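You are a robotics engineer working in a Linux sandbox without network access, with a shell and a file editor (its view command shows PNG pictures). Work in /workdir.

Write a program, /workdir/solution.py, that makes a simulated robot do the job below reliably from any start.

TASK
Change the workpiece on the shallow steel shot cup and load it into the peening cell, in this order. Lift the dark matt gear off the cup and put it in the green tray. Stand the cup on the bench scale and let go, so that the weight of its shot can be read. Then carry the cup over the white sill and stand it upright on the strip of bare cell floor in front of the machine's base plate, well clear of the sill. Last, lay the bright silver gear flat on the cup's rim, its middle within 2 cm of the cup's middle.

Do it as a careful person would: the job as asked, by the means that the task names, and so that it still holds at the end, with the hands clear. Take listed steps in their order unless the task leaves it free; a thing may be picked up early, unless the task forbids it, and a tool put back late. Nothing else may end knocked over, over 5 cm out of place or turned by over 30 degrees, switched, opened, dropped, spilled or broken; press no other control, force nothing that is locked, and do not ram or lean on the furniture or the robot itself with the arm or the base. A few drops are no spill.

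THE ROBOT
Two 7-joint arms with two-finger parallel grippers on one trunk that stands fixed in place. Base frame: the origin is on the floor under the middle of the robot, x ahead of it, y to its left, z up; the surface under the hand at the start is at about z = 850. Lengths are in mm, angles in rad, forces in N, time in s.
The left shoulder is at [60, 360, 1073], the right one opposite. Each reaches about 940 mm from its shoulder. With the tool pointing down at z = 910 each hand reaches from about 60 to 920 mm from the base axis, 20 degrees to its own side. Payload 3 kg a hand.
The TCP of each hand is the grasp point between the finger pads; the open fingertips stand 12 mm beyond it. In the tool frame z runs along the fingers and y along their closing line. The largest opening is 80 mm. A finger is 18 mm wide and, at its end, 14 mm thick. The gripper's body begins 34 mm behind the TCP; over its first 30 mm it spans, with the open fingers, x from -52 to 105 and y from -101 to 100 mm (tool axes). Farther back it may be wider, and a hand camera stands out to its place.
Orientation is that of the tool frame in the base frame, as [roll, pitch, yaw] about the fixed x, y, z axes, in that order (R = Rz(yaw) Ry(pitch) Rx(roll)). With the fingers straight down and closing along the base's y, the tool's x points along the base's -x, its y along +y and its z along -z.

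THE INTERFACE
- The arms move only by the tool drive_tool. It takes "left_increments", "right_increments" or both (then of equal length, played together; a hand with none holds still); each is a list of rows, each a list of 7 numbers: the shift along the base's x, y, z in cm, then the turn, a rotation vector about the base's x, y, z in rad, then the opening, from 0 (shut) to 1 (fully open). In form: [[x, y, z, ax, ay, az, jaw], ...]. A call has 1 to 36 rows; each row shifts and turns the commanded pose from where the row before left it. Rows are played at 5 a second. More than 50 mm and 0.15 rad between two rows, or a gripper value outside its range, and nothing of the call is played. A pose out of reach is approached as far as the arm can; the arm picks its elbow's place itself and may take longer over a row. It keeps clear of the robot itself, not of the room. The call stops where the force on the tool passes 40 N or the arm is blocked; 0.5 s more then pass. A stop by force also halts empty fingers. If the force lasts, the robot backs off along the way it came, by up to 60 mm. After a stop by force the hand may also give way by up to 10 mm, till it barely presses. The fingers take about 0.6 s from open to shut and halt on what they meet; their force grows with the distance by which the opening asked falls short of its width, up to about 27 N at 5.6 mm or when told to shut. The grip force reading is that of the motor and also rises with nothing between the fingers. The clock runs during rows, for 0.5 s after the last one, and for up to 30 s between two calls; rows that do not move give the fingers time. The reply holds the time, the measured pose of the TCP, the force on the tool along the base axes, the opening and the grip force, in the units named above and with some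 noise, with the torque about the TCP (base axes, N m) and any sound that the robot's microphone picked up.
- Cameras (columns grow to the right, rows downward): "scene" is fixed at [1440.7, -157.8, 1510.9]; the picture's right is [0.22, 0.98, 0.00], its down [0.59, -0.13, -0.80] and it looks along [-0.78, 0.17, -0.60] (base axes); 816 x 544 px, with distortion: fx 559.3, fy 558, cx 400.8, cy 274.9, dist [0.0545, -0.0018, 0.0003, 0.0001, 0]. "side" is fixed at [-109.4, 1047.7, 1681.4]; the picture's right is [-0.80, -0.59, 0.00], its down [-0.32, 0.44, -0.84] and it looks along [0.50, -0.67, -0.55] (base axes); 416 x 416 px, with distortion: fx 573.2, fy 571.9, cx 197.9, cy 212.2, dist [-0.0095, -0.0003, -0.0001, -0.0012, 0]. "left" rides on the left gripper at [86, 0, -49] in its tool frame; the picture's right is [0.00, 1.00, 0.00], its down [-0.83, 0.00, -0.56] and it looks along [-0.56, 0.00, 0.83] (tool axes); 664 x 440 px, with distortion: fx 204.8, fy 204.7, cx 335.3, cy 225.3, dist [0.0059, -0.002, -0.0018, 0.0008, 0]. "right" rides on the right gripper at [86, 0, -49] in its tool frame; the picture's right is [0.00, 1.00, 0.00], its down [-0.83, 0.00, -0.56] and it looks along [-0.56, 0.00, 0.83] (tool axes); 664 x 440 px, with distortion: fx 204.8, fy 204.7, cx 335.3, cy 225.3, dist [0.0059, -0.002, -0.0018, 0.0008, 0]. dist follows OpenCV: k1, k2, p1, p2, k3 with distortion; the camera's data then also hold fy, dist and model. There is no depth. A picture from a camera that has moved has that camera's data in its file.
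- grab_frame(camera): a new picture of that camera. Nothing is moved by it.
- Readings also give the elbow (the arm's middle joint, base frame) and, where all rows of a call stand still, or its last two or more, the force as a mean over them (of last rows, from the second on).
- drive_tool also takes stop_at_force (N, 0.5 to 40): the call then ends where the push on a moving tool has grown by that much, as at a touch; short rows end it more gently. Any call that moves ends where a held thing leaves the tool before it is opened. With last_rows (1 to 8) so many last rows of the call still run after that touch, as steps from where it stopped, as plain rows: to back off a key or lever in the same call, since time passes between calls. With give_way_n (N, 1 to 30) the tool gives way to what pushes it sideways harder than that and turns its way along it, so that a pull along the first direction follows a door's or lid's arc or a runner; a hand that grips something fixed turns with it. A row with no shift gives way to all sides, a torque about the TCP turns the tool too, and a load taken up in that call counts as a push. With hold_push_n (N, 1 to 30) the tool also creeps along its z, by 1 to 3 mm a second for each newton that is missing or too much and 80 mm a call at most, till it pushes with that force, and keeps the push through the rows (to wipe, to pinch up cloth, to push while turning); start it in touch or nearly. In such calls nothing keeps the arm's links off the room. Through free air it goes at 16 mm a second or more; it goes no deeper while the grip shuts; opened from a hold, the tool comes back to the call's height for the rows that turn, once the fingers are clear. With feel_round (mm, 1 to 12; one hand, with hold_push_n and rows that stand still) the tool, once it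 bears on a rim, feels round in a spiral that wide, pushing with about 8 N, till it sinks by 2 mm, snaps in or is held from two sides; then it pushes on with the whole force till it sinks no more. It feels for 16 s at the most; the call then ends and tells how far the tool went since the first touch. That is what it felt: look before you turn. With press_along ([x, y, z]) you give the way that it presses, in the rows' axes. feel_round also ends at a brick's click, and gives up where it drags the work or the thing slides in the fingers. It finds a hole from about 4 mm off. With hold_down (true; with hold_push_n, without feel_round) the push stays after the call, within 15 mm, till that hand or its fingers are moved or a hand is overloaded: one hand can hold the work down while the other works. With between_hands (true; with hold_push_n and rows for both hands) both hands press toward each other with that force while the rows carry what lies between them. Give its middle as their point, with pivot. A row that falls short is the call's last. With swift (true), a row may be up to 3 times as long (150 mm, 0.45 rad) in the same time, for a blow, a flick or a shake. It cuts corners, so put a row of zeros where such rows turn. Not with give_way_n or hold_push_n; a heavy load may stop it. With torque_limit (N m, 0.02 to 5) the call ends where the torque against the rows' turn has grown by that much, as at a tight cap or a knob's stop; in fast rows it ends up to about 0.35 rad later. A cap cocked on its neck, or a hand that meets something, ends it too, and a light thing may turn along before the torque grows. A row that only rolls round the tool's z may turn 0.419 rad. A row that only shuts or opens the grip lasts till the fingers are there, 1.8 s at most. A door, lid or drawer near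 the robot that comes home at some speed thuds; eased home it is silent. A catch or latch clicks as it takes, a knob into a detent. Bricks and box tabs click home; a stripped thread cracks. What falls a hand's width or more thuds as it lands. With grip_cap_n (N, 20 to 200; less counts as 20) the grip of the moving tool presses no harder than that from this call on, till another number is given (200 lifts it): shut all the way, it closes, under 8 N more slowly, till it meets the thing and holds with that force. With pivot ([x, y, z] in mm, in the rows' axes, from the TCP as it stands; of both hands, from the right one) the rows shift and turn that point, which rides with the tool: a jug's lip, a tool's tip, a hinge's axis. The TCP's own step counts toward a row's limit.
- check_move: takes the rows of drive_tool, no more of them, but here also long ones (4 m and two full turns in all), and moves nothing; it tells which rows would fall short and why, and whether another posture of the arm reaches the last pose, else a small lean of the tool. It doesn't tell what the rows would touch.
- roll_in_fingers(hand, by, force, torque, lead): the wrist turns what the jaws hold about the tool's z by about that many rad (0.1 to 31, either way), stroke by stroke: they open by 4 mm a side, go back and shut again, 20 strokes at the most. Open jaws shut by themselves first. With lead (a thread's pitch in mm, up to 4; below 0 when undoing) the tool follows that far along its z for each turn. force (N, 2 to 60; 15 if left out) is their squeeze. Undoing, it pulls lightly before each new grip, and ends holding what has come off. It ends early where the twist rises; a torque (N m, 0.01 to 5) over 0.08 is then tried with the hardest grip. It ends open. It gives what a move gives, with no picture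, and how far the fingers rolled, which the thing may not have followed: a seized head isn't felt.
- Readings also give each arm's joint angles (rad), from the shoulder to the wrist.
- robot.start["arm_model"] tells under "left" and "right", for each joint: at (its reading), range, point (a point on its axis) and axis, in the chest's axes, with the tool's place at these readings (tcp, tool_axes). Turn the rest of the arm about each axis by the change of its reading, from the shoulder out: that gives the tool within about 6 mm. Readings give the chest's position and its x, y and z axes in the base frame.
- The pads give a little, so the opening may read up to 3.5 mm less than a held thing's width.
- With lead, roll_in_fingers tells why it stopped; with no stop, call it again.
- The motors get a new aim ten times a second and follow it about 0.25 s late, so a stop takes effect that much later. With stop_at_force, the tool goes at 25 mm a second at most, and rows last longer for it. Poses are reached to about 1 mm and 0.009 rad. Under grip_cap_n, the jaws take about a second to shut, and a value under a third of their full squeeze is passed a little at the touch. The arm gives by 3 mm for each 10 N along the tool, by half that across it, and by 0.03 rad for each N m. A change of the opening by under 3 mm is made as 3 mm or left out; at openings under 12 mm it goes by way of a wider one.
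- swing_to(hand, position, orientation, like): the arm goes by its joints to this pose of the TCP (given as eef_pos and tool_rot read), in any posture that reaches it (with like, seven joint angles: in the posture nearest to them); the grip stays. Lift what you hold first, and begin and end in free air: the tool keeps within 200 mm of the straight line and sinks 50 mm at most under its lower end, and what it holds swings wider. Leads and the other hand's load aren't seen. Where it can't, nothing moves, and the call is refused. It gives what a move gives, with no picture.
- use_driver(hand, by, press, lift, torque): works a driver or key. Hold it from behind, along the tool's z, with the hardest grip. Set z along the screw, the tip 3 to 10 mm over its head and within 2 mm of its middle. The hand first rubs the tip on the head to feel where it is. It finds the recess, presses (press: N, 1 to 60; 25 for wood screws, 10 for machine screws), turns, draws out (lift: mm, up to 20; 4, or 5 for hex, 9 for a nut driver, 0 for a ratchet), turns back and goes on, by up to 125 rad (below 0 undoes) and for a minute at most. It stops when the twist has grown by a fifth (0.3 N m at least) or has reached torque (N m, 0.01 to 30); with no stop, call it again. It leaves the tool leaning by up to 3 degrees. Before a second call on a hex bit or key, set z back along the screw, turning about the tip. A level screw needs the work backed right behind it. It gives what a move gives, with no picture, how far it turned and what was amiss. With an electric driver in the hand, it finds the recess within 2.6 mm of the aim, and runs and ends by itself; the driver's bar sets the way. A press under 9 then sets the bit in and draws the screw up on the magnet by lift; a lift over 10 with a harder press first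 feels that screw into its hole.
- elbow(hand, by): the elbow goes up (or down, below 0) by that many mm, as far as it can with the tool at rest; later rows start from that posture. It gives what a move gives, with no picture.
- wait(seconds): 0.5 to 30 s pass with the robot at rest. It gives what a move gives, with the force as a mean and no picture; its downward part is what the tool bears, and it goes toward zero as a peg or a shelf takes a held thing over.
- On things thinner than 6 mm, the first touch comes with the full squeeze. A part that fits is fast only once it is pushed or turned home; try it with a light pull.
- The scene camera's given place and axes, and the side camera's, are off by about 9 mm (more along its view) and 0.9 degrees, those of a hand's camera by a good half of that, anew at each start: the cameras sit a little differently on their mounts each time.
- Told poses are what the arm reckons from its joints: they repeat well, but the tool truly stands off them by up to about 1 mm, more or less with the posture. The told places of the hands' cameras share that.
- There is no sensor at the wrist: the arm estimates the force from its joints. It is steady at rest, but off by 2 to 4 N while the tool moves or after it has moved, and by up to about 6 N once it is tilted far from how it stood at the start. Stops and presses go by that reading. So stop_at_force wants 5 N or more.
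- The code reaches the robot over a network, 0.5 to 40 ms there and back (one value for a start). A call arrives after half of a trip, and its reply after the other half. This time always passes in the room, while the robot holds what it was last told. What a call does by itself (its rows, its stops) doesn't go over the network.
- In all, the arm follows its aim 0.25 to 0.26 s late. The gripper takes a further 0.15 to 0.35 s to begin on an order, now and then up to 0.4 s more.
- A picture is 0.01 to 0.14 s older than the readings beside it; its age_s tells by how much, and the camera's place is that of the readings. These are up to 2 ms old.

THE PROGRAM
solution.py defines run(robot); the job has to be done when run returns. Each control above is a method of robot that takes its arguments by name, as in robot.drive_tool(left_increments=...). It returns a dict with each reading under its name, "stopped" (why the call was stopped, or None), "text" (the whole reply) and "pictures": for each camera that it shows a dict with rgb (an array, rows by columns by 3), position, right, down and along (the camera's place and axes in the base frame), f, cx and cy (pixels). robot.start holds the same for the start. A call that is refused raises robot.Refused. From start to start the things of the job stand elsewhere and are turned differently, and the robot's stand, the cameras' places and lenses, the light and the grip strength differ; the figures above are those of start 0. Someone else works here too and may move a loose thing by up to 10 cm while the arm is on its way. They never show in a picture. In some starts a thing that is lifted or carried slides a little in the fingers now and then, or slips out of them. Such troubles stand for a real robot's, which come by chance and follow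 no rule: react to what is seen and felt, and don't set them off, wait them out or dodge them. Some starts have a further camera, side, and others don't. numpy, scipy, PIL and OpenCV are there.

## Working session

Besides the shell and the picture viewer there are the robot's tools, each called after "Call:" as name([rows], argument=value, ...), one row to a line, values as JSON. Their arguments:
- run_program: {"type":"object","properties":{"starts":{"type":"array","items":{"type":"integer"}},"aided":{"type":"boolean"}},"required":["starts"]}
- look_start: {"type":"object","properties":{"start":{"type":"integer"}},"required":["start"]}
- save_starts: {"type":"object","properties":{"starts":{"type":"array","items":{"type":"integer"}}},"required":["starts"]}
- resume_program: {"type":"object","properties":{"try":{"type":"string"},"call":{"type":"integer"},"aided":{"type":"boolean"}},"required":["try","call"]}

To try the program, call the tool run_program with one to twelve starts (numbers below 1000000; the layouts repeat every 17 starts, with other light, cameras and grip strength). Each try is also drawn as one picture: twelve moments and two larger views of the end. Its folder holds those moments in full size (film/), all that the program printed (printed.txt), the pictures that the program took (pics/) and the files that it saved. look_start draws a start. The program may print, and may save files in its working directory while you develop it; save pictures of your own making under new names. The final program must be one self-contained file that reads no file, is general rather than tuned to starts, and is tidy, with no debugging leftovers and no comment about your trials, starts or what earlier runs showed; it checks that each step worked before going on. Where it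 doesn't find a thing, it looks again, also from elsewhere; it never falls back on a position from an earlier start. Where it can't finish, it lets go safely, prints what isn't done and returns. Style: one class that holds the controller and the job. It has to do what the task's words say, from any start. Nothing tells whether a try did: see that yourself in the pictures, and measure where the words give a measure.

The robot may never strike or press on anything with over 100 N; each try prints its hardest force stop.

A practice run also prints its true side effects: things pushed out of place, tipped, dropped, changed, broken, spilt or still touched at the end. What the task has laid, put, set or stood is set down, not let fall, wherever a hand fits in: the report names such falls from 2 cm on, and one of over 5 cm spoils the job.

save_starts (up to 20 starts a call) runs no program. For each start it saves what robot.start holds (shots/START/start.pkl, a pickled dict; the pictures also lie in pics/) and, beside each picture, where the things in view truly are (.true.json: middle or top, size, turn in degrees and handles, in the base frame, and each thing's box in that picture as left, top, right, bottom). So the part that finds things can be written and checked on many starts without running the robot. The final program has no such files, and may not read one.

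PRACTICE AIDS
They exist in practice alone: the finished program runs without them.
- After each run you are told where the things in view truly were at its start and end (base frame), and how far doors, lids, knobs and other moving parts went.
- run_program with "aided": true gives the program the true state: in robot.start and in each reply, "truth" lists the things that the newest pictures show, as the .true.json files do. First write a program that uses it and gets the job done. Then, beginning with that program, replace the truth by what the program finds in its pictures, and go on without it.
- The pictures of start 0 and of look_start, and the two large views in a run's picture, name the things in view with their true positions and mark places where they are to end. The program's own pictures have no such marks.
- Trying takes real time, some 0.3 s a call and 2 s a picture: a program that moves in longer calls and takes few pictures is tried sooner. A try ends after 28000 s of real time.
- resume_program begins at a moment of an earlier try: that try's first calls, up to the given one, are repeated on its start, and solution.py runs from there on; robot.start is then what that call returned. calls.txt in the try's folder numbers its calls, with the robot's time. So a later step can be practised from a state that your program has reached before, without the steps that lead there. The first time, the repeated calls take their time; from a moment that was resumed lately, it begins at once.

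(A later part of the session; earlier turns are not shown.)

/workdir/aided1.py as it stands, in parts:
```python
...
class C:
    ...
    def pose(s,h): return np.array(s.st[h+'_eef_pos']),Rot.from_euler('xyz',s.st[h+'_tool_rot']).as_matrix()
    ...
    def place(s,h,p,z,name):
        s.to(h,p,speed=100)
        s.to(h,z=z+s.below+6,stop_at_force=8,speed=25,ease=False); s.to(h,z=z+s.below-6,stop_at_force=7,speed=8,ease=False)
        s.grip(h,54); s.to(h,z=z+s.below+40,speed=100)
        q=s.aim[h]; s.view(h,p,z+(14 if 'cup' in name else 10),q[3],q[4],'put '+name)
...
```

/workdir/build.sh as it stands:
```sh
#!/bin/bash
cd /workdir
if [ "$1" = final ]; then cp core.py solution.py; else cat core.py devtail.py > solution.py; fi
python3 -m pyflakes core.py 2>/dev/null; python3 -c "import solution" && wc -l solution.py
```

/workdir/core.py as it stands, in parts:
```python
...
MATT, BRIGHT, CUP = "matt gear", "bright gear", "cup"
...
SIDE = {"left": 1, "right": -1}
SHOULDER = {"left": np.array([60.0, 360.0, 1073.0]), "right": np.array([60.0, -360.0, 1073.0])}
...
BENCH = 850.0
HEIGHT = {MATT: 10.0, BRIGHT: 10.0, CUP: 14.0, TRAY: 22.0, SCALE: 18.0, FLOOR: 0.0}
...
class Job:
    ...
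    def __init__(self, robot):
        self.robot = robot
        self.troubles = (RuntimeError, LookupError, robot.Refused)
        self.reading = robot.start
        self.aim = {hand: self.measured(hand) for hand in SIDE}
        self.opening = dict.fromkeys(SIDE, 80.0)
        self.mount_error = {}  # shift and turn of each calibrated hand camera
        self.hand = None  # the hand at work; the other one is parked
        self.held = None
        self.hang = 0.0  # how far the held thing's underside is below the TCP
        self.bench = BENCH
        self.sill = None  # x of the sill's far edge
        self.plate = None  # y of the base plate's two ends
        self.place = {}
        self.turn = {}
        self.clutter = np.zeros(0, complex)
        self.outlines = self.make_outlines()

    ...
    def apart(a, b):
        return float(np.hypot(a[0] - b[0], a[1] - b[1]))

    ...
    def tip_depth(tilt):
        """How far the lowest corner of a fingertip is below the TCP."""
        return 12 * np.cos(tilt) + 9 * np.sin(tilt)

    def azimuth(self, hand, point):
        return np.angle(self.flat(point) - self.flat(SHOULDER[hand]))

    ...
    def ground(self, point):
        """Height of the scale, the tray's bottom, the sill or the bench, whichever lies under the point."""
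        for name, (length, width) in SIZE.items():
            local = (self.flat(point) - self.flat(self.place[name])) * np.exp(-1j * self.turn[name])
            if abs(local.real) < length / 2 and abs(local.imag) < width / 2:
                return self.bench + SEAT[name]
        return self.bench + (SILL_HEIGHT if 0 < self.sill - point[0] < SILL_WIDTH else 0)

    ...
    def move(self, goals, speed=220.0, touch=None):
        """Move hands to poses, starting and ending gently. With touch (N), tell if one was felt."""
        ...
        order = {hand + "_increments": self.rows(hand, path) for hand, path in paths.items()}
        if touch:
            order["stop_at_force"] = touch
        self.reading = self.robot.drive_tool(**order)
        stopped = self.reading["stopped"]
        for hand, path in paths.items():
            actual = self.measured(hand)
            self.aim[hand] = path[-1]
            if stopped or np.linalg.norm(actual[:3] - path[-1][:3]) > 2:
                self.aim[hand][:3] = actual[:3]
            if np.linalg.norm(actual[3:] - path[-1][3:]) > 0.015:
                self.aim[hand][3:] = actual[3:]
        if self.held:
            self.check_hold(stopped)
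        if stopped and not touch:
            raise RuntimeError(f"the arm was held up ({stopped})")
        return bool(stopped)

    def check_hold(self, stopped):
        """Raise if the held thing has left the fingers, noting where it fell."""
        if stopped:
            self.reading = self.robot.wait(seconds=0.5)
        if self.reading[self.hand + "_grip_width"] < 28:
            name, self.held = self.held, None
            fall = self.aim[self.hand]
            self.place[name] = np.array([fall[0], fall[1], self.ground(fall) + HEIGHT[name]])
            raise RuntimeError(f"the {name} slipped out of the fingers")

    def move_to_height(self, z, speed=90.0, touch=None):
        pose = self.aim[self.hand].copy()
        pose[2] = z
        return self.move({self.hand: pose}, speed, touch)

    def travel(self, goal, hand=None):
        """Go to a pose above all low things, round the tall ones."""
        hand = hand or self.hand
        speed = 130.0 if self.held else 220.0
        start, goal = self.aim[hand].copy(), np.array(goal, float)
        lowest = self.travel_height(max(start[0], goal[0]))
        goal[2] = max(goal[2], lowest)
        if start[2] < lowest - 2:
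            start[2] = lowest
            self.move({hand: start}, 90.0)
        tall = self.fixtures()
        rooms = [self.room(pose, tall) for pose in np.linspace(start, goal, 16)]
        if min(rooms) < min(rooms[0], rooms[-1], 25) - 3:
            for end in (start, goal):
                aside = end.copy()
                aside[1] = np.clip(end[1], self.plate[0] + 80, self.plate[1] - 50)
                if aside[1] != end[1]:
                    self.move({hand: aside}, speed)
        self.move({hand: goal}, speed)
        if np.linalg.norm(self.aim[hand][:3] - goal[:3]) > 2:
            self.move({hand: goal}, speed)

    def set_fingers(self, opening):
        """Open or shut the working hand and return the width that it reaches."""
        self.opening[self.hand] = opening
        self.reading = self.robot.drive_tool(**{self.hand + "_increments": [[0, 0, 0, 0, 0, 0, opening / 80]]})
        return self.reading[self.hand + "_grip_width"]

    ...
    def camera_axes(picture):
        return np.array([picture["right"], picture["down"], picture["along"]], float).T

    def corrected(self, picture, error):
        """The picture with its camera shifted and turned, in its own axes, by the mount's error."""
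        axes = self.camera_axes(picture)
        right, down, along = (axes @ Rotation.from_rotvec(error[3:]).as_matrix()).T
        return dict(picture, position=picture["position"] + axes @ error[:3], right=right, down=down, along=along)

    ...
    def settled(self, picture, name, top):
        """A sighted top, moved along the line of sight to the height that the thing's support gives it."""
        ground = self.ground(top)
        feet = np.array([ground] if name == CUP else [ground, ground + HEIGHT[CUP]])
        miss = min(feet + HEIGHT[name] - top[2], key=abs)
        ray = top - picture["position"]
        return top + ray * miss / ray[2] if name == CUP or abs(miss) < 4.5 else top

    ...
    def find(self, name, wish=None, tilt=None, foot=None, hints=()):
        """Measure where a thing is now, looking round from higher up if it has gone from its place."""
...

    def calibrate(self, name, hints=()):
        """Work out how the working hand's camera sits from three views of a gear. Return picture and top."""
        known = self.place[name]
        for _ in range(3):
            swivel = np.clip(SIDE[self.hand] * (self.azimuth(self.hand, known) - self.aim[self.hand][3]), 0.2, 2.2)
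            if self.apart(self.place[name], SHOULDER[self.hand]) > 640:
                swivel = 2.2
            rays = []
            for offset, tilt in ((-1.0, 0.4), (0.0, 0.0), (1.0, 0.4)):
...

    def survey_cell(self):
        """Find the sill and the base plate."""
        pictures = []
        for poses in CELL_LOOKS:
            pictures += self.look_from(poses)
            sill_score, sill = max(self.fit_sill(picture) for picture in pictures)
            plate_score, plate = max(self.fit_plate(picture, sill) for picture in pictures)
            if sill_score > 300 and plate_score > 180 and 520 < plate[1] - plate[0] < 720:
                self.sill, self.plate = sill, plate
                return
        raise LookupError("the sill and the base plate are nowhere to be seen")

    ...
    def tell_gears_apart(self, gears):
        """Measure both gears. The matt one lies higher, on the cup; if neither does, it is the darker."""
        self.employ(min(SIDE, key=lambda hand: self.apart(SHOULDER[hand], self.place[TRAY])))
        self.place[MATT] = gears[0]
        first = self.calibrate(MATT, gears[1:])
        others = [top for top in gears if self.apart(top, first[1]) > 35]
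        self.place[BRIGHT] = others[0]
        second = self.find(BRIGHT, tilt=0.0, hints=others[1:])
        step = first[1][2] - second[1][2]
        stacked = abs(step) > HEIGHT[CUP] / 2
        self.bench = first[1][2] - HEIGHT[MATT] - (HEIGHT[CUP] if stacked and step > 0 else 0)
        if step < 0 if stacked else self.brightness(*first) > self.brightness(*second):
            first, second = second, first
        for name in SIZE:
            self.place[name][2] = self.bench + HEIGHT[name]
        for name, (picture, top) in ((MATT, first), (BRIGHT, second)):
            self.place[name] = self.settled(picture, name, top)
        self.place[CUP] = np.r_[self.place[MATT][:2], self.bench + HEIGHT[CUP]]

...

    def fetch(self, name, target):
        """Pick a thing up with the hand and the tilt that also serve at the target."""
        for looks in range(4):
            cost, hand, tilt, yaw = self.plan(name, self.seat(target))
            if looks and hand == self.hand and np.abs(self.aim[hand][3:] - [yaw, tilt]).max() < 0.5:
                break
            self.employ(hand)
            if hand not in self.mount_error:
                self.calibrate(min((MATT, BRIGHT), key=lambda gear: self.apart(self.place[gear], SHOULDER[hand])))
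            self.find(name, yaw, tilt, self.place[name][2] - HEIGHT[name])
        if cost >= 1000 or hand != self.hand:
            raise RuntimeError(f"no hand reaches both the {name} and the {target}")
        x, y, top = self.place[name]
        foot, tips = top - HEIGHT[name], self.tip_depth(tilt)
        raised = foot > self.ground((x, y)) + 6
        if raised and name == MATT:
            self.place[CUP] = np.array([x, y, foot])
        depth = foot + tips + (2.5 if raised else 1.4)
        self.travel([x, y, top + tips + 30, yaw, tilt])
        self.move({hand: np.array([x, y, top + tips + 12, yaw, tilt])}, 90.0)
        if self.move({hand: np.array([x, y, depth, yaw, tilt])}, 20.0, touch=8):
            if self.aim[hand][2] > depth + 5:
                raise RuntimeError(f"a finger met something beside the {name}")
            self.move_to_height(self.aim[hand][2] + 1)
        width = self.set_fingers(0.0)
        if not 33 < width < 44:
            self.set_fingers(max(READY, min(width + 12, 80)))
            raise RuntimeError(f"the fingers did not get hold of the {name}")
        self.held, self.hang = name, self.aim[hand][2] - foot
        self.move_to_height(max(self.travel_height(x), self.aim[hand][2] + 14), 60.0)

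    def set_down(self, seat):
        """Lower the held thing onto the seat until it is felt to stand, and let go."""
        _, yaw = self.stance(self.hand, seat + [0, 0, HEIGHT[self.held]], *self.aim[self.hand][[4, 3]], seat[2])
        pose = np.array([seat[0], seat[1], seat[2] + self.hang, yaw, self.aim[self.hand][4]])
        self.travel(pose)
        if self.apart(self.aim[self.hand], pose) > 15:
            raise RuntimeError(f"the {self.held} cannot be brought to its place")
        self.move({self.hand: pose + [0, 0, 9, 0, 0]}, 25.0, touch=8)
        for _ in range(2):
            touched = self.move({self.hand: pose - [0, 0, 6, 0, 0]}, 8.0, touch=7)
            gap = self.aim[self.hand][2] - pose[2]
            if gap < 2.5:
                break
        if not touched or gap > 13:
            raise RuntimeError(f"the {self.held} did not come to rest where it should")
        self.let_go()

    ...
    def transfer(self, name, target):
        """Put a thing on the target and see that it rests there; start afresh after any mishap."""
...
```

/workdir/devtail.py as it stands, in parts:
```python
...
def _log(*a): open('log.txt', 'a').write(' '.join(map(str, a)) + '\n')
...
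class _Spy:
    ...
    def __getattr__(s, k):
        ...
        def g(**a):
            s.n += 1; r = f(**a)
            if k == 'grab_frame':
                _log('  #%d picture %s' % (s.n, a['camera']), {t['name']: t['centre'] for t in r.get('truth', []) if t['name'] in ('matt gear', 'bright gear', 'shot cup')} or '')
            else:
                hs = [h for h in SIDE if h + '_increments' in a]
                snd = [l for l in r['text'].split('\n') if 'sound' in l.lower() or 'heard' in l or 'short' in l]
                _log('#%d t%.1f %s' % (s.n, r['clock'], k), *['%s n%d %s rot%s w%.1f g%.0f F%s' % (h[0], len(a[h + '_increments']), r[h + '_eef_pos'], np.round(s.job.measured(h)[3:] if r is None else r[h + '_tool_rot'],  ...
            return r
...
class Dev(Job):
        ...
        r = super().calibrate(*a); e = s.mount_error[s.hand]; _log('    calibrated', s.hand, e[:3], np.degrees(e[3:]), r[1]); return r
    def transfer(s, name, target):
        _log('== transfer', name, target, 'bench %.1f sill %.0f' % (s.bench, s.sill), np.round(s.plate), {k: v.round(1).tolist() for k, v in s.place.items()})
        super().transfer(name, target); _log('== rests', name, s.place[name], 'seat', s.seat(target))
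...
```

View /workdir/runs/005_start52/film.png

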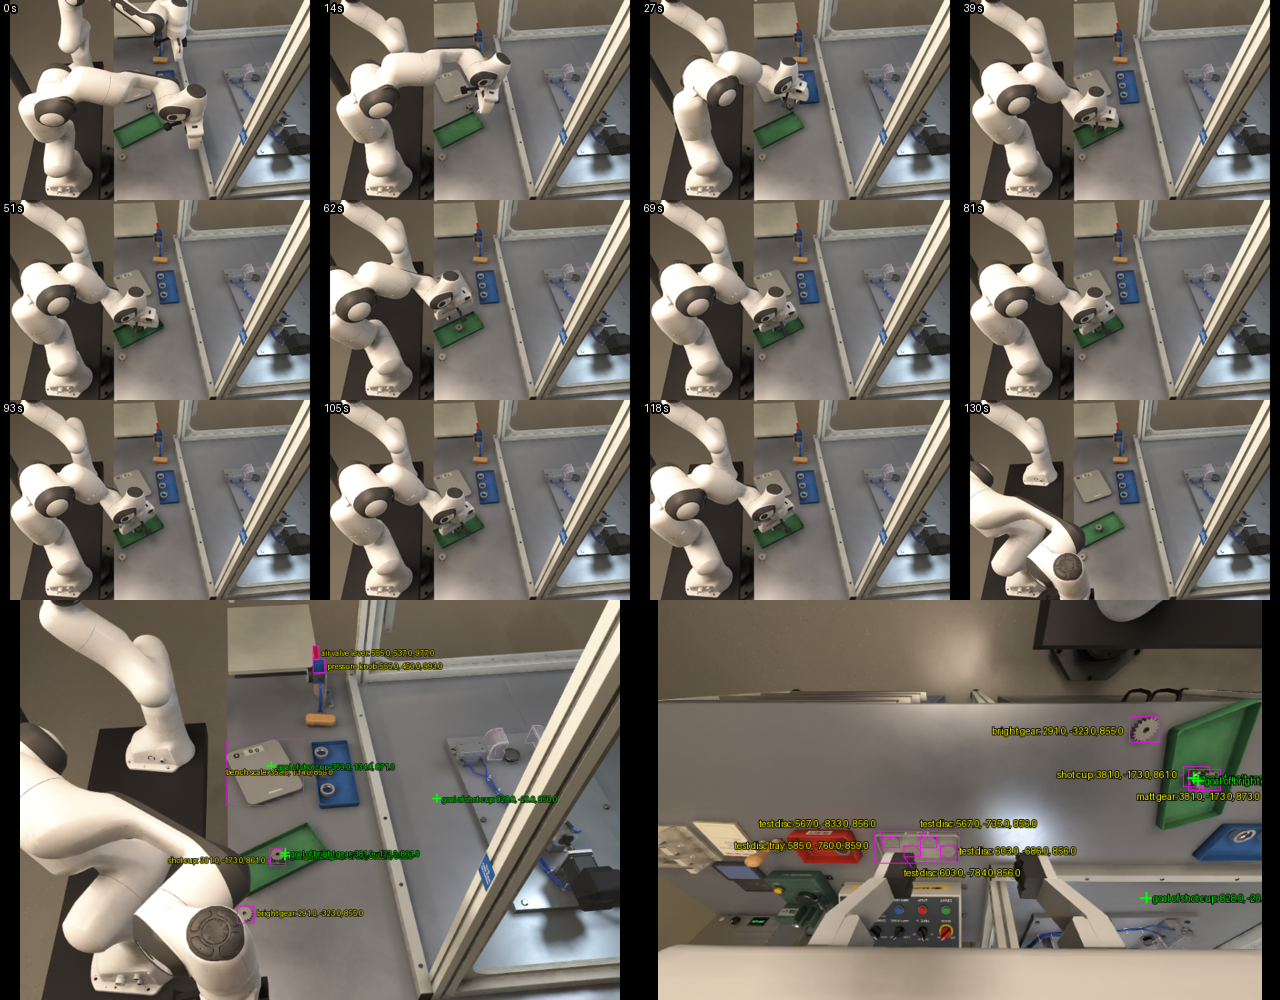

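```bash
cd /workdir && cat > ed.py <<'E'
class Ed:
    def __init__(s,f='core.py'): s.f=f; s.s=open(f).read()
    def rep(s,a,b,n=1):
        assert s.s.count(a)==n,(a,s.s.count(a)); s.s=s.s.replace(a,b)
    def span(s,a,b,new):
        i=s.s.index(a); j=s.s.index(b,i); s.s=s.s[:i]+new+s.s[j:]
    def save(s): open(s.f,'w').write(s.s)
E
python3 - <<'E'
from ed import Ed
e=Ed()
e.rep('''        self.hand = None  # the hand at work''','''        self.mount_views = {}  # the sightings from which that was worked out
        self.hand = None  # the hand at work''')
e.rep('''        self.bench = BENCH
''','''        self.bench = BENCH
        self.bench_felt = False
''')
e.rep('''            if stopped or np.linalg.norm(actual[:3] - path[-1][:3]) > 2:
                self.aim[hand][:3] = actual[:3]
            if np.linalg.norm(actual[3:] - path[-1][3:]) > 0.015:
                self.aim[hand][3:] = actual[3:]
''','''            if stopped:
                self.aim[hand][2] = actual[2]
            for part, slack in ((slice(0, 3), 2.0), (slice(3, 5), 0.015)):
                if np.linalg.norm(actual[part] - self.aim[hand][part]) > slack:
                    self.aim[hand][part] = actual[part]
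''')
e.rep('''    def travel(self, goal, hand=None):''','''    def feel_down(self, pose, slack):
        """Lower the hand until it touches, at most slack below the pose. Return its height above the pose."""
        self.move({self.hand: pose + [0, 0, slack + 2, 0, 0]}, 25.0, touch=8)
        for _ in range(2):
            if not self.move({self.hand: pose - [0, 0, slack, 0, 0]}, 8.0, touch=7):
                return -np.inf
            if self.aim[self.hand][2] < pose[2] + 2.5:
                break
        return self.aim[self.hand][2] - pose[2]

    def travel(self, goal, hand=None):''')
e.span('    def calibrate(self','    def survey_cell(','''    def fit_mount(self, views, top, doubt):
        """The camera's mount error, the gear's top and the misfit, from views of a gear with its top near top."""
        def misfit(unknowns):
            error, point = unknowns[:6], unknowns[6:]
            terms = [error[:3] / 4, error[3:] / 0.007, [(point[2] - top[2]) / doubt]]
            for picture, sighted in views:
                camera = self.corrected(picture, error)
                ray = self.camera_axes(camera) @ self.camera_axes(picture).T @ (sighted - picture["position"])
                miss = camera["position"] + ray - point
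                terms.append((miss - 0.75 * (miss @ ray) * ray / (ray @ ray)) / 0.5)
            return np.concatenate(terms)

        fit = optimize.least_squares(misfit, np.r_[np.zeros(6), top], x_scale="jac")
        return fit.x[:6], fit.x[6:], fit.cost

    def calibrate(self, name, hints=()):
        """Work out how the working hand's camera sits from three views of a gear. Return picture and top."""
        known = self.place[name]
        for _ in range(3):
            swivel = np.clip(SIDE[self.hand] * (self.azimuth(self.hand, known) - self.aim[self.hand][3]), 0.2, 2.2)
            if self.apart(self.place[name], SHOULDER[self.hand]) > 640:
                swivel = 2.2
            views = []
            for offset, tilt in ((-1.0, 0.4), (0.0, 0.0), (1.0, 0.4)):
                wish = self.azimuth(self.hand, self.place[name]) - SIDE[self.hand] * (swivel + offset)
                views.append(self.find(name, wish, tilt, hints=hints))
            picture, top = views[-1]
            unmoved = self.bench_felt and self.apart(top, known) < 20
            error, top, misfit = self.fit_mount(views, *((known, 0.7) if unmoved else (top, 50.0)))
            if misfit < 15:
                self.mount_error[self.hand], self.mount_views[self.hand] = error, (views, top)
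                picture = self.corrected(picture, error)
                self.place[name] = self.settled(picture, name, top)
                return picture, top
        raise RuntimeError(f"the views of the {name} do not agree")

    def easiest_to_view(self, places):
        """Index of the place round which the working hand can turn most freely."""
        return np.argmin([abs(self.apart(place, SHOULDER[self.hand]) - 520) for place in places])

''')
e.rep('''        self.place[MATT] = gears[0]
        first = self.calibrate(MATT, gears[1:])
''','''        self.place[MATT] = gears[self.easiest_to_view(gears[:2])]
        first = self.calibrate(MATT, gears)
''')
e.rep('''                self.calibrate(min((MATT, BRIGHT), key=lambda gear: self.apart(self.place[gear], SHOULDER[hand])))
''','''                self.calibrate((MATT, BRIGHT)[self.easiest_to_view([self.place[MATT], self.place[BRIGHT]])])
''')
e.span('''        x, y, top = self.place[name]
        foot, tips''','        width = self.set_fingers(0.0)','''        x, y, top = self.place[name]
        tips = self.tip_depth(tilt)
        self.travel([x, y, top + tips + 30, yaw, tilt])
        self.move({hand: np.array([x, y, top + tips + 12, yaw, tilt])}, 90.0)
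        if not self.bench_felt:
            self.feel_bench(np.array([x, y, self.ground((x, y)) + tips, yaw, tilt]))
        foot = self.place[name][2] - HEIGHT[name]
        raised = foot > self.ground((x, y)) + 6
        if raised and name == MATT:
            self.place[CUP] = np.array([x, y, foot])
        depth = foot + tips + (2.5 if raised else 1.4)
        if self.move({hand: np.array([x, y, depth, yaw, tilt])}, 20.0, touch=8):
            if self.aim[hand][2] > depth + 5:
                raise RuntimeError(f"a finger met something beside the {name}")
            self.move_to_height(self.aim[hand][2] + 1)
''')
e.rep('''    def fetch(self, name, target):''','''    def feel_bench(self, pose):
        """Touch down with the open fingers, expected at the pose, and correct all heights by what is felt."""
        shift = self.feel_down(pose, 9)
        if abs(shift) > 9:
            raise RuntimeError("the fingertips did not meet the bench")
        self.move_to_height(self.aim[self.hand][2] + 3, 30.0)
        self.bench += shift
        self.bench_felt = True
        self.place = {name: place + [0, 0, shift] for name, place in self.place.items()}
        for hand, (views, top) in self.mount_views.items():
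            self.mount_error[hand] = self.fit_mount(views, top + [0, 0, shift], 0.5)[0]

    def fetch(self, name, target):''')
e.span('''        self.move({self.hand: pose + [0, 0, 9, 0, 0]}''','''            raise RuntimeError(f"the {self.held} did not come''','''        if abs(self.feel_down(pose, 7)) > 11:
''')
e.save()
d=Ed('devtail.py')
d.rep("r['stopped'] or '', snd","(r['stopped'] or '').replace('the force on the tool changed by as much as was asked; the commanded pose now lies on the row','@').split('@')[0][:230], snd")
d.rep("    def transfer(s,","    def feel_bench(s, pose):\n        b = s.bench; super().feel_bench(pose); _log('    felt bench %.1f -> %.1f' % (b, s.bench), s.mount_error[s.hand][:3])\n    def transfer(s,")
d.save()
E
./build.sh; grep -v "drive_tool\|picture\|sightings" runs/005_start51/log.txt | cut -c1-220
```

```text
914 solution.py
    recognise matt gear guess [512.5 -27.3 860. ] -> [506.28 -31.19 855.07] ['0.78@[506. -31. 855.]', '0.70@[494.  39. 868.]']
    recognise matt gear guess [506.28 -31.19 855.07] -> [510.64 -33.4  854.96] ['0.82@[511. -33. 855.]', '0.61@[499.  36. 868.]', '0.19@[ 565. -149.  855.]']
    recognise matt gear guess [510.64 -33.4  854.96] -> [514.59 -34.35 855.91] ['0.86@[515. -34. 856.]', '0.80@[502.  34. 870.]', '0.21@[560.  47. 867.]']
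    calibrated right [ 1.6   5.04 -2.56] [-0.14  0.07  0.03] [511.48 -30.06 859.64]
    recognise bright gear guess [501.06  41.   871.19] -> [499.53  39.22 873.25] ['0.84@[500.  39. 873.]']
== transfer matt gear green tray bench 849.6 sill 732 [-325.  273.] {'green tray': [613.7, -166.5, 871.6], 'scale': [380.4, 225.6, 867.6], 'matt gear': [499.6, 39.1, 873.6], 'bright gear': [511.5, -30.1, 859.6], 'cup': [
    plan matt gear [ 613.72 -166.48  853.64] cost 20 right tilt 0.00 yaw 1.14
    recognise matt gear guess [499.57  39.09 873.64] -> [499.53  39.34 873.68] ['0.81@[500.  39. 874.]']
    plan matt gear [ 613.72 -166.48  853.64] cost 18 right tilt 0.00 yaw 1.14
    recognise green tray guess [ 613.72 -166.48  871.64] -> [ 624.75 -164.45  871.64] []
#32 t44.7 wait   
   OFF right [-0.15  0.25  5.66  0.   -0.  ] stretch 510 [0.295, 0.431, 0.038, 2.044, -0.028, 0.663, 0.515]
    recognise matt gear guess [ 624.6 -164.2  863.3] -> [ 624.07 -163.26  864.69] ['0.86@[ 624. -163.  865.]']
== rests matt gear [ 624.45 -163.33  863.64] seat [ 624.75 -164.45  853.64]
== transfer cup scale bench 849.6 sill 732 [-325.  273.] {'green tray': [624.7, -164.5, 871.6], 'scale': [380.4, 225.6, 867.6], 'matt gear': [624.4, -163.3, 863.6], 'bright gear': [511.5, -30.1, 859.6], 'cup': [499.5, 39
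    plan cup [380.41 225.61 867.64] cost 18 right tilt 0.00 yaw -0.66
    recognise cup guess [499.54  39.35 863.64] -> [499.61  39.24 863.64] ['0.85@[500.  39. 864.]', '0.43@[505. -17. 864.]']
    plan cup [380.41 225.61 867.64] cost 20 right tilt 0.00 yaw 1.14
    recognise cup guess [499.61  39.24 863.64] -> [499.02  38.8  863.64] ['0.86@[499.  39. 864.]', '0.27@[508. -23. 864.]', '0.35@[465. 125. 882.]', '0.22@[596.   5. 864.]']
    plan cup [380.41 225.61 867.64] cost 15 right tilt 0.00 yaw 1.14
    recognise scale guess [380.41 225.61 867.64] -> [384.12 221.82 867.64] []
#52 t73.2 wait   
   OFF right [0.18 0.98 6.26 0.   0.  ] stretch 578 [0.733, 0.62, 0.374, 1.737, -0.29, 0.841, 0.077]
    recognise cup guess [384.3 222.9 881.9] -> [383.81 221.47 881.64] ['0.75@[384. 221. 882.]', '0.43@[485. 173. 882.]', '0.33@[345. 157. 882.]', '0.28@[326. 291. 882.]']
== rests cup [383.81 221.47 881.64] seat [384.12 221.82 867.64]
#57 t80.7 wait   
    plan cup [851.6  162.7  849.64] cost 65 left tilt 0.17 yaw -0.00
    plan bright gear [851.6  162.7  863.64] cost 68 left tilt 0.17 yaw 0.19
    plan cup [836.6  162.7  849.64] cost 63 left tilt 0.17 yaw -0.00
    plan bright gear [836.6  162.7  863.64] cost 66 left tilt 0.17 yaw 0.19
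    plan cup [ 851.6  -215.3   849.64] cost 35 right tilt 0.17 yaw 1.66
    plan bright gear [ 851.6  -215.3   863.64] cost 35 right tilt 0.17 yaw 2.03
    plan cup [ 836.6  -215.3   849.64] cost 33 right tilt 0.17 yaw 1.66
    plan bright gear [ 836.6  -215.3   863.64] cost 33 right tilt 0.17 yaw 2.03
== transfer cup cell floor bench 849.6 sill 732 [-325.  273.] {'green tray': [624.7, -164.5, 871.6], 'scale': [384.1, 221.8, 867.6], 'matt gear': [624.4, -163.3, 863.6], 'bright gear': [511.5, -30.1, 859.6], 'cup': [383.
    plan cup [ 851.6  -215.3   849.64] cost 35 right tilt 0.17 yaw 1.66
    recognise cup guess [383.81 221.47 881.64] -> [384.62 222.57 881.64] ['0.73@[385. 223. 882.]', '0.40@[366. 185. 882.]', '0.23@[335. 145. 882.]', '0.29@[354. 153. 882.]', '0.27@[329. 287. 882.]', '0.27@[293. 145. 864.
    plan cup [ 851.6  -215.3   849.64] cost 33 right tilt 0.17 yaw 1.66
#69 t104.6 wait   
   OFF right [ 0.3  -0.5   6.08  0.    0.  ] stretch 687 [-0.03, 1.051, 0.382, 1.054, -0.506, 0.965, -2.372]
    recognise cup guess [ 852.5  -215.7   863.52] -> [ 852.1  -216.16  863.64] ['0.84@[ 852. -216.  864.]', '0.32@[ 733. -206.  864.]', '0.17@[ 769. -234.  902.]', '0.23@[ 803. -265.  864.]']
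== rests cup [ 852.1  -216.16  863.64] seat [ 851.6  -215.3   849.64]
== transfer bright gear cup bench 849.6 sill 732 [-325.  273.] {'green tray': [624.7, -164.5, 871.6], 'scale': [384.1, 221.8, 867.6], 'matt gear': [624.4, -163.3, 863.6], 'bright gear': [511.5, -30.1, 859.6], 'cup': [852
    plan bright gear [ 852.1  -216.16  863.64] cost 30 right tilt 0.17 yaw 2.73
    recognise bright gear guess [511.48 -30.06 859.64] -> [510.99 -29.59 858.57] ['0.85@[511. -30. 859.]']
    plan bright gear [ 852.1  -216.16  863.64] cost 30 right tilt 0.17 yaw 2.73
    recognise cup guess [ 852.1  -216.16  863.64] -> [ 852.   -216.05  863.64] ['0.84@[ 852. -216.  864.]', '0.31@[ 814. -231.  864.]', '0.22@[ 798. -268.  864.]']
#88 t132.4 wait   
   OFF right [-0.9   0.35  6.38 -0.   -0.  ] stretch 687 [-0.03, 1.026, 0.384, 1.059, -0.499, 0.986, -2.367]
    recognise bright gear guess [ 851.1  -215.8   874.02] -> [ 852.39 -216.44  874.29] ['0.86@[ 852. -216.  874.]']
== rests bright gear [ 852.3  -216.4   873.64] seat [ 852.   -216.05  863.64]
PRINT The job is done.
END clock 144.4 cpu 11
```

Call:
run_program(starts=[69,53,54,55,56,57])

```text
start 69: the program ran to its end; ended at 162 s after 107 calls; force stops 0; side effects: none; picture: runs/006_start69/film.png
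truly, at the start (base frame, mm): matt gear middle [450.0, -32.0, 869.0], turned -90.0 degrees; finished parts tray top [379.0, -175.0, 853.0], turned -155.0 degrees; shot cup middle [450.0, -32.0, 857.0], turned -90.0 degrees; bench scale middle [359.0, 134.0, 859.0], turned -162.0 degrees; cell floor top [828.0, -20.0, 850.0], turned -90.0 degrees; bright gear middle [291.0, -323.0, 855.0], turned 137.0 degrees; bearing ring middle [537.0, 194.0, 860.0], turned -90.0 degrees; bearing ring middle [538.0, 117.0, 860.0], turned -81.0 degrees; raw parts tray middle [565.0, 108.0, 861.0], turned -90.0 degrees; bearing ring middle [538.0, 45.0, 860.0], turned -72.0 degrees; nail brush middle [550.0, 328.0, 867.0], turned -10.0 degrees; pressure knob middle [555.0, 450.0, 993.0], turned to 240.0 degrees (shut 0.0, open 320.0); bench scale tare button middle [280.0, 199.0, 869.0], slid to -0.0 (shut 0.0, open 2.0); finished parts tray middle [379.0, -175.0, 861.0], turned -155.0 degrees; air valve lever middle [555.0, 537.0, 977.0], turned to 90.0 degrees (shut 0.0, open 90.0)
truly, at the end (base frame, mm): matt gear middle [379.0, -175.0, 859.0], turned -179.0 degrees; finished parts tray top [379.0, -175.0, 853.0], turned -155.0 degrees; shot cup middle [801.0, -290.0, 857.0], turned -4.0 degrees; bench scale middle [359.0, 134.0, 859.0], turned -162.0 degrees; cell floor top [828.0, -20.0, 850.0], turned -90.0 degrees; bright gear middle [800.0, -290.0, 869.0], turned -44.0 degrees; air valve lever middle [555.0, 537.0, 977.0], turned to 90.0 degrees (shut 0.0, open 90.0); pressure knob middle [555.0, 450.0, 993.0], turned to 240.0 degrees (shut 0.0, open 320.0); test disc middle [567.0, -735.0, 856.0], turned -93.0 degrees; test disc middle [603.0, -686.0, 856.0],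 turned -105.0 degrees; test disc tray middle [585.0, -760.0, 859.0], turned -90.0 degrees; test disc middle [567.0, -833.0, 856.0], turned -69.0 degrees; test disc middle [603.0, -784.0, 856.0], turned -81.0 degrees
truly, parts that move: pressure knob turns from 0 (shut) to 320 (open) degrees: 240 at the start, 240 to 240 on the way, 240 at the end; bench scale tare button slides from 0 (shut) to 2 (open) mm: -0 at the start, -0 to -0 on the way, -0 at the end; air valve lever turns from 0 (shut) to 90 (open) degrees: 90 at the start, 90 to 90 on the way, 90 at the end; pressure gauge needle turns from 0 (shut) to 270 (open) degrees: 162 at the start, 162 to 162 on the way, 162 at the end; spindle chuck turns from 0 (shut) to 360 (open) degrees: 0 at the start, 0 to 0 on the way, 0 at the end; near chamber shell slides from 44 (shut) to 0 (open) mm: 0 at the start, 0 to 0 on the way, 0 at the end
Trying again: a finger met something beside the bright gear.
The job is done.

start 53: the program ran to its end; ended at 94 s after 67 calls; force stops 0; side effects: none; picture: runs/006_start53/film.png
truly, at the start (base frame, mm): matt gear middle [500.0, -112.0, 869.0], turned -90.0 degrees; finished parts tray top [525.0, -331.0, 853.0], turned -13.0 degrees; shot cup middle [500.0, -112.0, 857.0], turned -90.0 degrees; bench scale middle [397.0, 102.0, 859.0], turned 165.0 degrees; cell floor top [878.0, 30.0, 850.0], turned -90.0 degrees; bright gear middle [477.0, -210.0, 855.0], turned 180.0 degrees; bearing ring middle [587.0, 114.0, 860.0], turned -90.0 degrees; bearing ring middle [588.0, 37.0, 860.0], turned -81.0 degrees; raw parts tray middle [615.0, 28.0, 861.0], turned -90.0 degrees; nail brush middle [600.0, 248.0, 867.0], turned -10.0 degrees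; finished parts tray middle [525.0, -331.0, 861.0], turned -13.0 degrees; bearing ring middle [588.0, -35.0, 860.0], turned -72.0 degrees; bench scale tare button middle [366.0, 199.0, 869.0], slid to -0.0 (shut 0.0, open 2.0); test disc middle [653.0, -636.0, 856.0], turned -105.0 degrees; test disc middle [617.0, -685.0, 856.0], turned -93.0 degrees; pressure knob middle [605.0, 500.0, 993.0], turned to 240.0 degrees (shut 0.0, open 320.0)
truly, at the end (base frame, mm): matt gear middle [500.0, -111.0, 869.0], turned -90.0 degrees; finished parts tray top [525.0, -331.0, 853.0], turned -13.0 degrees; shot cup middle [500.0, -112.0, 857.0], turned -90.0 degrees; bench scale middle [397.0, 102.0, 859.0], turned 165.0 degrees; cell floor top [878.0, 30.0, 850.0], turned -90.0 degrees; bright gear middle [477.0, -210.0, 855.0], turned 180.0 degrees; air valve lever middle [605.0, 587.0, 977.0], turned to 90.0 degrees (shut 0.0, open 90.0); pressure gauge needle middle [570.0, 498.0, 960.0], turned to 162.0 degrees (shut 0.0, open 270.0); pressure knob middle [605.0, 500.0, 993.0], turned to 240.0 degrees (shut 0.0, open 320.0); test disc middle [617.0, -685.0, 856.0], turned -93.0 degrees
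truly, parts that move: bench scale tare button slides from 0 (shut) to 2 (open) mm: -0 at the start, -0 to -0 on the way, -0 at the end; pressure knob turns from 0 (shut) to 320 (open) degrees: 240 at the start, 240 to 240 on the way, 240 at the end; air valve lever turns from 0 (shut) to 90 (open) degrees: 90 at the start, 90 to 90 on the way, 90 at the end; pressure gauge needle turns from 0 (shut) to 270 (open) degrees: 162 at the start, 162 to 162 on the way, 162 at the end; start button slides from 0 (shut) to 4 (open) mm: -0 at the start, -0 to -0 on the way, -0 at the end
Stopped: the green tray is nowhere to be seen. Not done: put the matt gear in the green tray; weigh the cup; stand the cup on the cell floor; lay the bright gear on the cup.

start 54: the program ran to its end; ended at 138 s after 98 calls; force stops 0; side effects: none; picture: runs/006_start54/film.png
truly, at the start (base frame, mm): matt gear middle [500.0, -204.0, 869.0], turned -90.0 degrees; finished parts tray top [515.0, -469.0, 853.0], turned 156.0 degrees; shot cup middle [500.0, -204.0, 857.0], turned -90.0 degrees; bench scale middle [401.0, 149.0, 859.0], turned 115.0 degrees; cell floor top [878.0, 30.0, 850.0], turned -90.0 degrees; bright gear middle [338.0, -292.0, 855.0], turned 85.0 degrees; finished parts tray middle [515.0, -469.0, 861.0], turned 156.0 degrees; bench scale tare button middle [455.0, 235.0, 869.0], slid to -0.0 (shut 0.0, open 2.0); bearing ring middle [587.0, 22.0, 860.0], turned -90.0 degrees; nail brush middle [600.0, 156.0, 867.0], turned -10.0 degrees; bearing ring middle [588.0, -55.0, 860.0], turned -81.0 degrees; raw parts tray middle [615.0, -64.0, 861.0], turned -90.0 degrees; bearing ring middle [588.0, -127.0, 860.0], turned -72.0 degrees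; test disc middle [653.0, -636.0, 856.0], turned -105.0 degrees; test disc middle [617.0, -685.0, 856.0], turned -93.0 degrees; test disc tray middle [635.0, -710.0, 859.0], turned -90.0 degrees
truly, at the end (base frame, mm): matt gear middle [514.0, -469.0, 859.0], turned -89.0 degrees; finished parts tray top [515.0, -469.0, 853.0], turned 156.0 degrees; shot cup middle [500.0, -203.0, 857.0], turned -90.0 degrees; bench scale middle [401.0, 149.0, 859.0], turned 115.0 degrees; cell floor top [878.0, 30.0, 850.0], turned -90.0 degrees; bright gear middle [338.0, -292.0, 855.0], turned 85.0 degrees; air valve lever middle [605.0, 587.0, 977.0], turned to 90.0 degrees (shut 0.0, open 90.0); pressure knob middle [605.0, 500.0, 993.0], turned to 240.0 degrees (shut 0.0, open 320.0); finished parts tray middle [515.0, -469.0, 861.0], turned 156.0 degrees; test disc middle [617.0, -685.0, 856.0], turned -93.0 degrees
truly, parts that move: bench scale tare button slides from 0 (shut) to 2 (open) mm: -0 at the start, -0 to -0 on the way, -0 at the end; pressure knob turns from 0 (shut) to 320 (open) degrees: 240 at the start, 240 to 240 on the way, 240 at the end; pressure gauge needle turns from 0 (shut) to 270 (open) degrees: 162 at the start, 162 to 162 on the way, 162 at the end; air valve lever turns from 0 (shut) to 90 (open) degrees: 90 at the start, 90 to 90 on the way, 90 at the end; start button slides from 0 (shut) to 4 (open) mm: -0 at the start, -0 to -0 on the way, -0 at the end; stop button slides from 0 (shut) to 4 (open) mm: -0 at the start, -0 to -0 on the way, -0 at the end; main switch turns from 0 (shut) to 90 (open) degrees: 90 at the start, 90 to 90 on the way, 90 at the end
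Stopped: the scale is nowhere to be seen. Not done: weigh the cup; stand the cup on the cell floor; lay the bright gear on the cup.

start 55: the program ran to its end; ended at 147 s after 100 calls; force stops 0; side effects: none; picture: runs/006_start55/film.png
truly, at the start (base frame, mm): matt gear middle [450.0, -289.0, 869.0], turned -90.0 degrees; finished parts tray top [468.0, -485.0, 853.0], turned -173.0 degrees; shot cup middle [450.0, -289.0, 857.0], turned -90.0 degrees; bench scale middle [368.0, -120.0, 859.0], turned -98.0 degrees; cell floor top [828.0, -20.0, 850.0], turned -90.0 degrees; bright gear middle [444.0, -598.0, 855.0], turned -66.0 degrees; finished parts tray middle [468.0, -485.0, 861.0], turned -173.0 degrees; bench scale tare button middle [275.0, -162.0, 869.0], slid to -0.0 (shut 0.0, open 2.0); bearing ring middle [537.0, -63.0, 860.0], turned -90.0 degrees; bearing ring middle [538.0, -140.0, 860.0], turned -81.0 degrees; bearing ring middle [538.0, -212.0, 860.0], turned -72.0 degrees; nail brush middle [550.0, 71.0, 867.0], turned -10.0 degrees; raw parts tray middle [565.0, -149.0, 861.0], turned -90.0 degrees
truly, at the end (base frame, mm): matt gear middle [469.0, -486.0, 859.0], turned -66.0 degrees; finished parts tray top [468.0, -485.0, 853.0], turned -174.0 degrees; shot cup middle [815.0, -280.0, 857.0], turned 0.0 degrees; bench scale middle [368.0, -120.0, 859.0], turned -98.0 degrees; cell floor top [828.0, -20.0, 850.0], turned -90.0 degrees; bright gear middle [813.0, -282.0, 869.0], turned -73.0 degrees; air valve lever middle [555.0, 537.0, 977.0], turned to 90.0 degrees (shut 0.0, open 90.0); pressure knob middle [555.0, 450.0, 993.0], turned to 240.0 degrees (shut 0.0, open 320.0); finished parts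 tray middle [468.0, -485.0, 861.0], turned -174.0 degrees; test disc middle [567.0, -735.0, 856.0], turned -93.0 degrees; test disc middle [603.0, -686.0, 856.0], turned -105.0 degrees; test disc tray middle [585.0, -760.0, 859.0], turned -90.0 degrees; test disc middle [567.0, -833.0, 856.0], turned -69.0 degrees; test disc middle [603.0, -784.0, 856.0], turned -81.0 degrees
truly, parts that move: bench scale tare button slides from 0 (shut) to 2 (open) mm: -0 at the start, -0 to -0 on the way, -0 at the end; pressure knob turns from 0 (shut) to 320 (open) degrees: 240 at the start, 240 to 240 on the way, 240 at the end; air valve lever turns from 0 (shut) to 90 (open) degrees: 90 at the start, 90 to 90 on the way, 90 at the end; start button slides from 0 (shut) to 4 (open) mm: -0 at the start, -0 to -0 on the way, -0 at the end; main switch turns from 0 (shut) to 90 (open) degrees: 90 at the start, 90 to 90 on the way, 90 at the end; spindle chuck turns from 0 (shut) to 360 (open) degrees: 0 at the start, 0 to 0 on the way, 0 at the end; near chamber shell slides from 44 (shut) to 0 (open) mm: 0 at the start, 0 to 0 on the way, 0 at the end
The job is done.

start 56: the program ran to its end; ended at 146 s after 98 calls; force stops 0; side effects: none; picture: runs/006_start56/film.png
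truly, at the start (base frame, mm): matt gear middle [398.0, 10.0, 869.0], turned -90.0 degrees; finished parts tray top [460.0, -161.0, 853.0], turned 68.0 degrees; shot cup middle [398.0, 10.0, 857.0], turned -90.0 degrees; bench scale middle [328.0, 207.0, 859.0], turned 8.0 degrees; cell floor top [828.0, 80.0, 850.0], turned -90.0 degrees; bright gear middle [306.0, -205.0, 855.0], turned 27.0 degrees; finished parts tray middle [460.0, -161.0, 861.0], turned 68.0 degrees; bearing ring middle [485.0, 236.0, 860.0], turned -90.0 degrees; bearing ring middle [486.0, 159.0, 860.0], turned -81.0 degrees; raw parts tray middle [513.0, 150.0, 861.0], turned -90.0 degrees; bench scale tare button middle [394.0, 129.0, 869.0], slid to -0.0 (shut 0.0, open 2.0); nail brush middle [498.0, 370.0, 867.0], turned -10.0 degrees; bearing ring middle [486.0, 87.0, 860.0], turned -72.0 degrees; pressure knob middle [555.0, 550.0, 993.0], turned to 240.0 degrees (shut 0.0, open 320.0); test disc middle [603.0, -586.0, 856.0], turned -105.0 degrees; start button middle [783.0, -595.0, 925.0], slid to -0.0 (shut 0.0, open 4.0)
truly, at the end (base frame, mm): matt gear middle [460.0, -162.0, 859.0], turned -98.0 degrees; finished parts tray top [460.0, -161.0, 853.0], turned 68.0 degrees; shot cup middle [809.0, -167.0, 857.0], turned 74.0 degrees; bench scale middle [328.0, 207.0, 859.0], turned 8.0 degrees; cell floor top [828.0, 80.0, 850.0], turned -90.0 degrees; bright gear middle [811.0, -166.0, 869.0], turned 123.0 degrees; pressure gauge needle middle [520.0, 548.0, 960.0], turned to 162.0 degrees (shut 0.0, open 270.0); air valve lever middle [555.0, 637.0, 977.0], turned to 90.0 degrees (shut 0.0, open 90.0); pressure knob middle [555.0, 550.0, 993.0], turned to 240.0 degrees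 (shut 0.0, open 320.0); test disc middle [567.0, -635.0, 856.0], turned -93.0 degrees; test disc middle [567.0, -733.0, 856.0], turned -69.0 degrees; test disc tray middle [585.0, -660.0, 859.0], turned -90.0 degrees; test disc middle [603.0, -684.0, 856.0], turned -81.0 degrees; test disc middle [603.0, -586.0, 856.0], turned -105.0 degrees; nail brush middle [498.0, 370.0, 867.0], turned -10.0 degrees
truly, parts that move: bench scale tare button slides from 0 (shut) to 2 (open) mm: -0 at the start, -0 to -0 on the way, -0 at the end; pressure knob turns from 0 (shut) to 320 (open) degrees: 240 at the start, 240 to 240 on the way, 240 at the end; start button slides from 0 (shut) to 4 (open) mm: -0 at the start, -0 to -0 on the way, -0 at the end; air valve lever turns from 0 (shut) to 90 (open) degrees: 90 at the start, 90 to 90 on the way, 90 at the end; pressure gauge needle turns from 0 (shut) to 270 (open) degrees: 162 at the start, 162 to 162 on the way, 162 at the end; near chamber shell slides from 44 (shut) to 0 (open) mm: 0 at the start, 0 to 0 on the way, 0 at the end; main switch turns from 0 (shut) to 90 (open) degrees: 90 at the start, 90 to 90 on the way, 90 at the end
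The job is done.

start 57: the program ran to its end; ended at 143 s after 94 calls; force stops 0; side effects: none; picture: runs/006_start57/film.png
truly, at the start (base frame, mm): matt gear middle [450.0, 156.0, 869.0], turned -90.0 degrees; finished parts tray top [494.0, 52.0, 853.0], turned -5.0 degrees; shot cup middle [450.0, 156.0, 857.0], turned -90.0 degrees; bench scale middle [355.0, 327.0, 859.0], turned -83.0 degrees; cell floor top [828.0, 380.0, 850.0], turned -90.0 degrees; bright gear middle [332.0, -165.0, 855.0], turned -60.0 degrees; bench scale tare button middle [277.0, 262.0, 869.0], slid to -0.0 (shut 0.0, open 2.0); bearing ring middle [537.0, 382.0, 860.0], turned -90.0 degrees; bearing ring middle [538.0, 305.0, 860.0], turned -81.0 degrees; raw parts tray middle [565.0, 296.0, 861.0], turned -90.0 degrees; bearing ring middle [538.0, 233.0, 860.0], turned -72.0 degrees; nail brush middle [550.0, 516.0, 867.0], turned -10.0 degrees; finished parts tray middle [494.0, 52.0, 861.0], turned -5.0 degrees; test disc middle [603.0, -286.0, 856.0], turned -105.0 degrees; test disc middle [567.0, -335.0, 856.0], turned -93.0 degrees; test disc tray middle [585.0, -360.0, 859.0], turned -90.0 degrees
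truly, at the end (base frame, mm): matt gear middle [492.0, 53.0, 859.0], turned -91.0 degrees; finished parts tray top [494.0, 52.0, 853.0], turned -5.0 degrees; shot cup middle [813.0, 357.0, 857.0], turned -154.0 degrees; bench scale middle [355.0, 327.0, 859.0], turned -83.0 degrees; cell floor top [828.0, 380.0, 850.0], turned -90.0 degrees; bright gear middle [814.0, 357.0, 869.0], turned -55.0 degrees; pressure knob middle [555.0, 850.0, 993.0], turned to 240.0 degrees (shut 0.0, open 320.0); nail brush middle [550.0, 516.0, 867.0], turned -10.0 degrees; rubber stamp middle [580.0, -750.0, 889.0], turned -82.0 degrees; reject tray middle [580.0, -600.0, 865.0], turned -90.0 degrees; matt ring middle [590.0, -565.0, 860.0], turned -90.0 degrees; air valve lever middle [555.0, 937.0, 977.0], turned to 90.0 degrees (shut 0.0, open 90.0); test disc middle [567.0, -433.0, 856.0], turned -69.0 degrees
truly, parts that move: bench scale tare button slides from 0 (shut) to 2 (open) mm: -0 at the start, -0 to -0 on the way, -0 at the end; start button slides from 0 (shut) to 4 (open) mm: -0 at the start, -0 to -0 on the way, -0 at the end; near chamber shell slides from 44 (shut) to 0 (open) mm: 0 at the start, 0 to 0 on the way, 0 at the end; spindle chuck turns from 0 (shut) to 360 (open) degrees: 0 at the start, 0 to 0 on the way, 0 at the end; far chamber shell slides from 44 (shut) to 0 (open) mm: 0 at the start, 0 to 0 on the way, 0 at the end; pressure knob turns from 0 (shut) to 320 (open) degrees: 240 at the start, 240 to 240 on the way, 240 at the end; air valve lever turns from 0 (shut) to 90 (open) degrees: 90 at the start, 90 to 90 on the way, 90 at the end
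The job is done.
```

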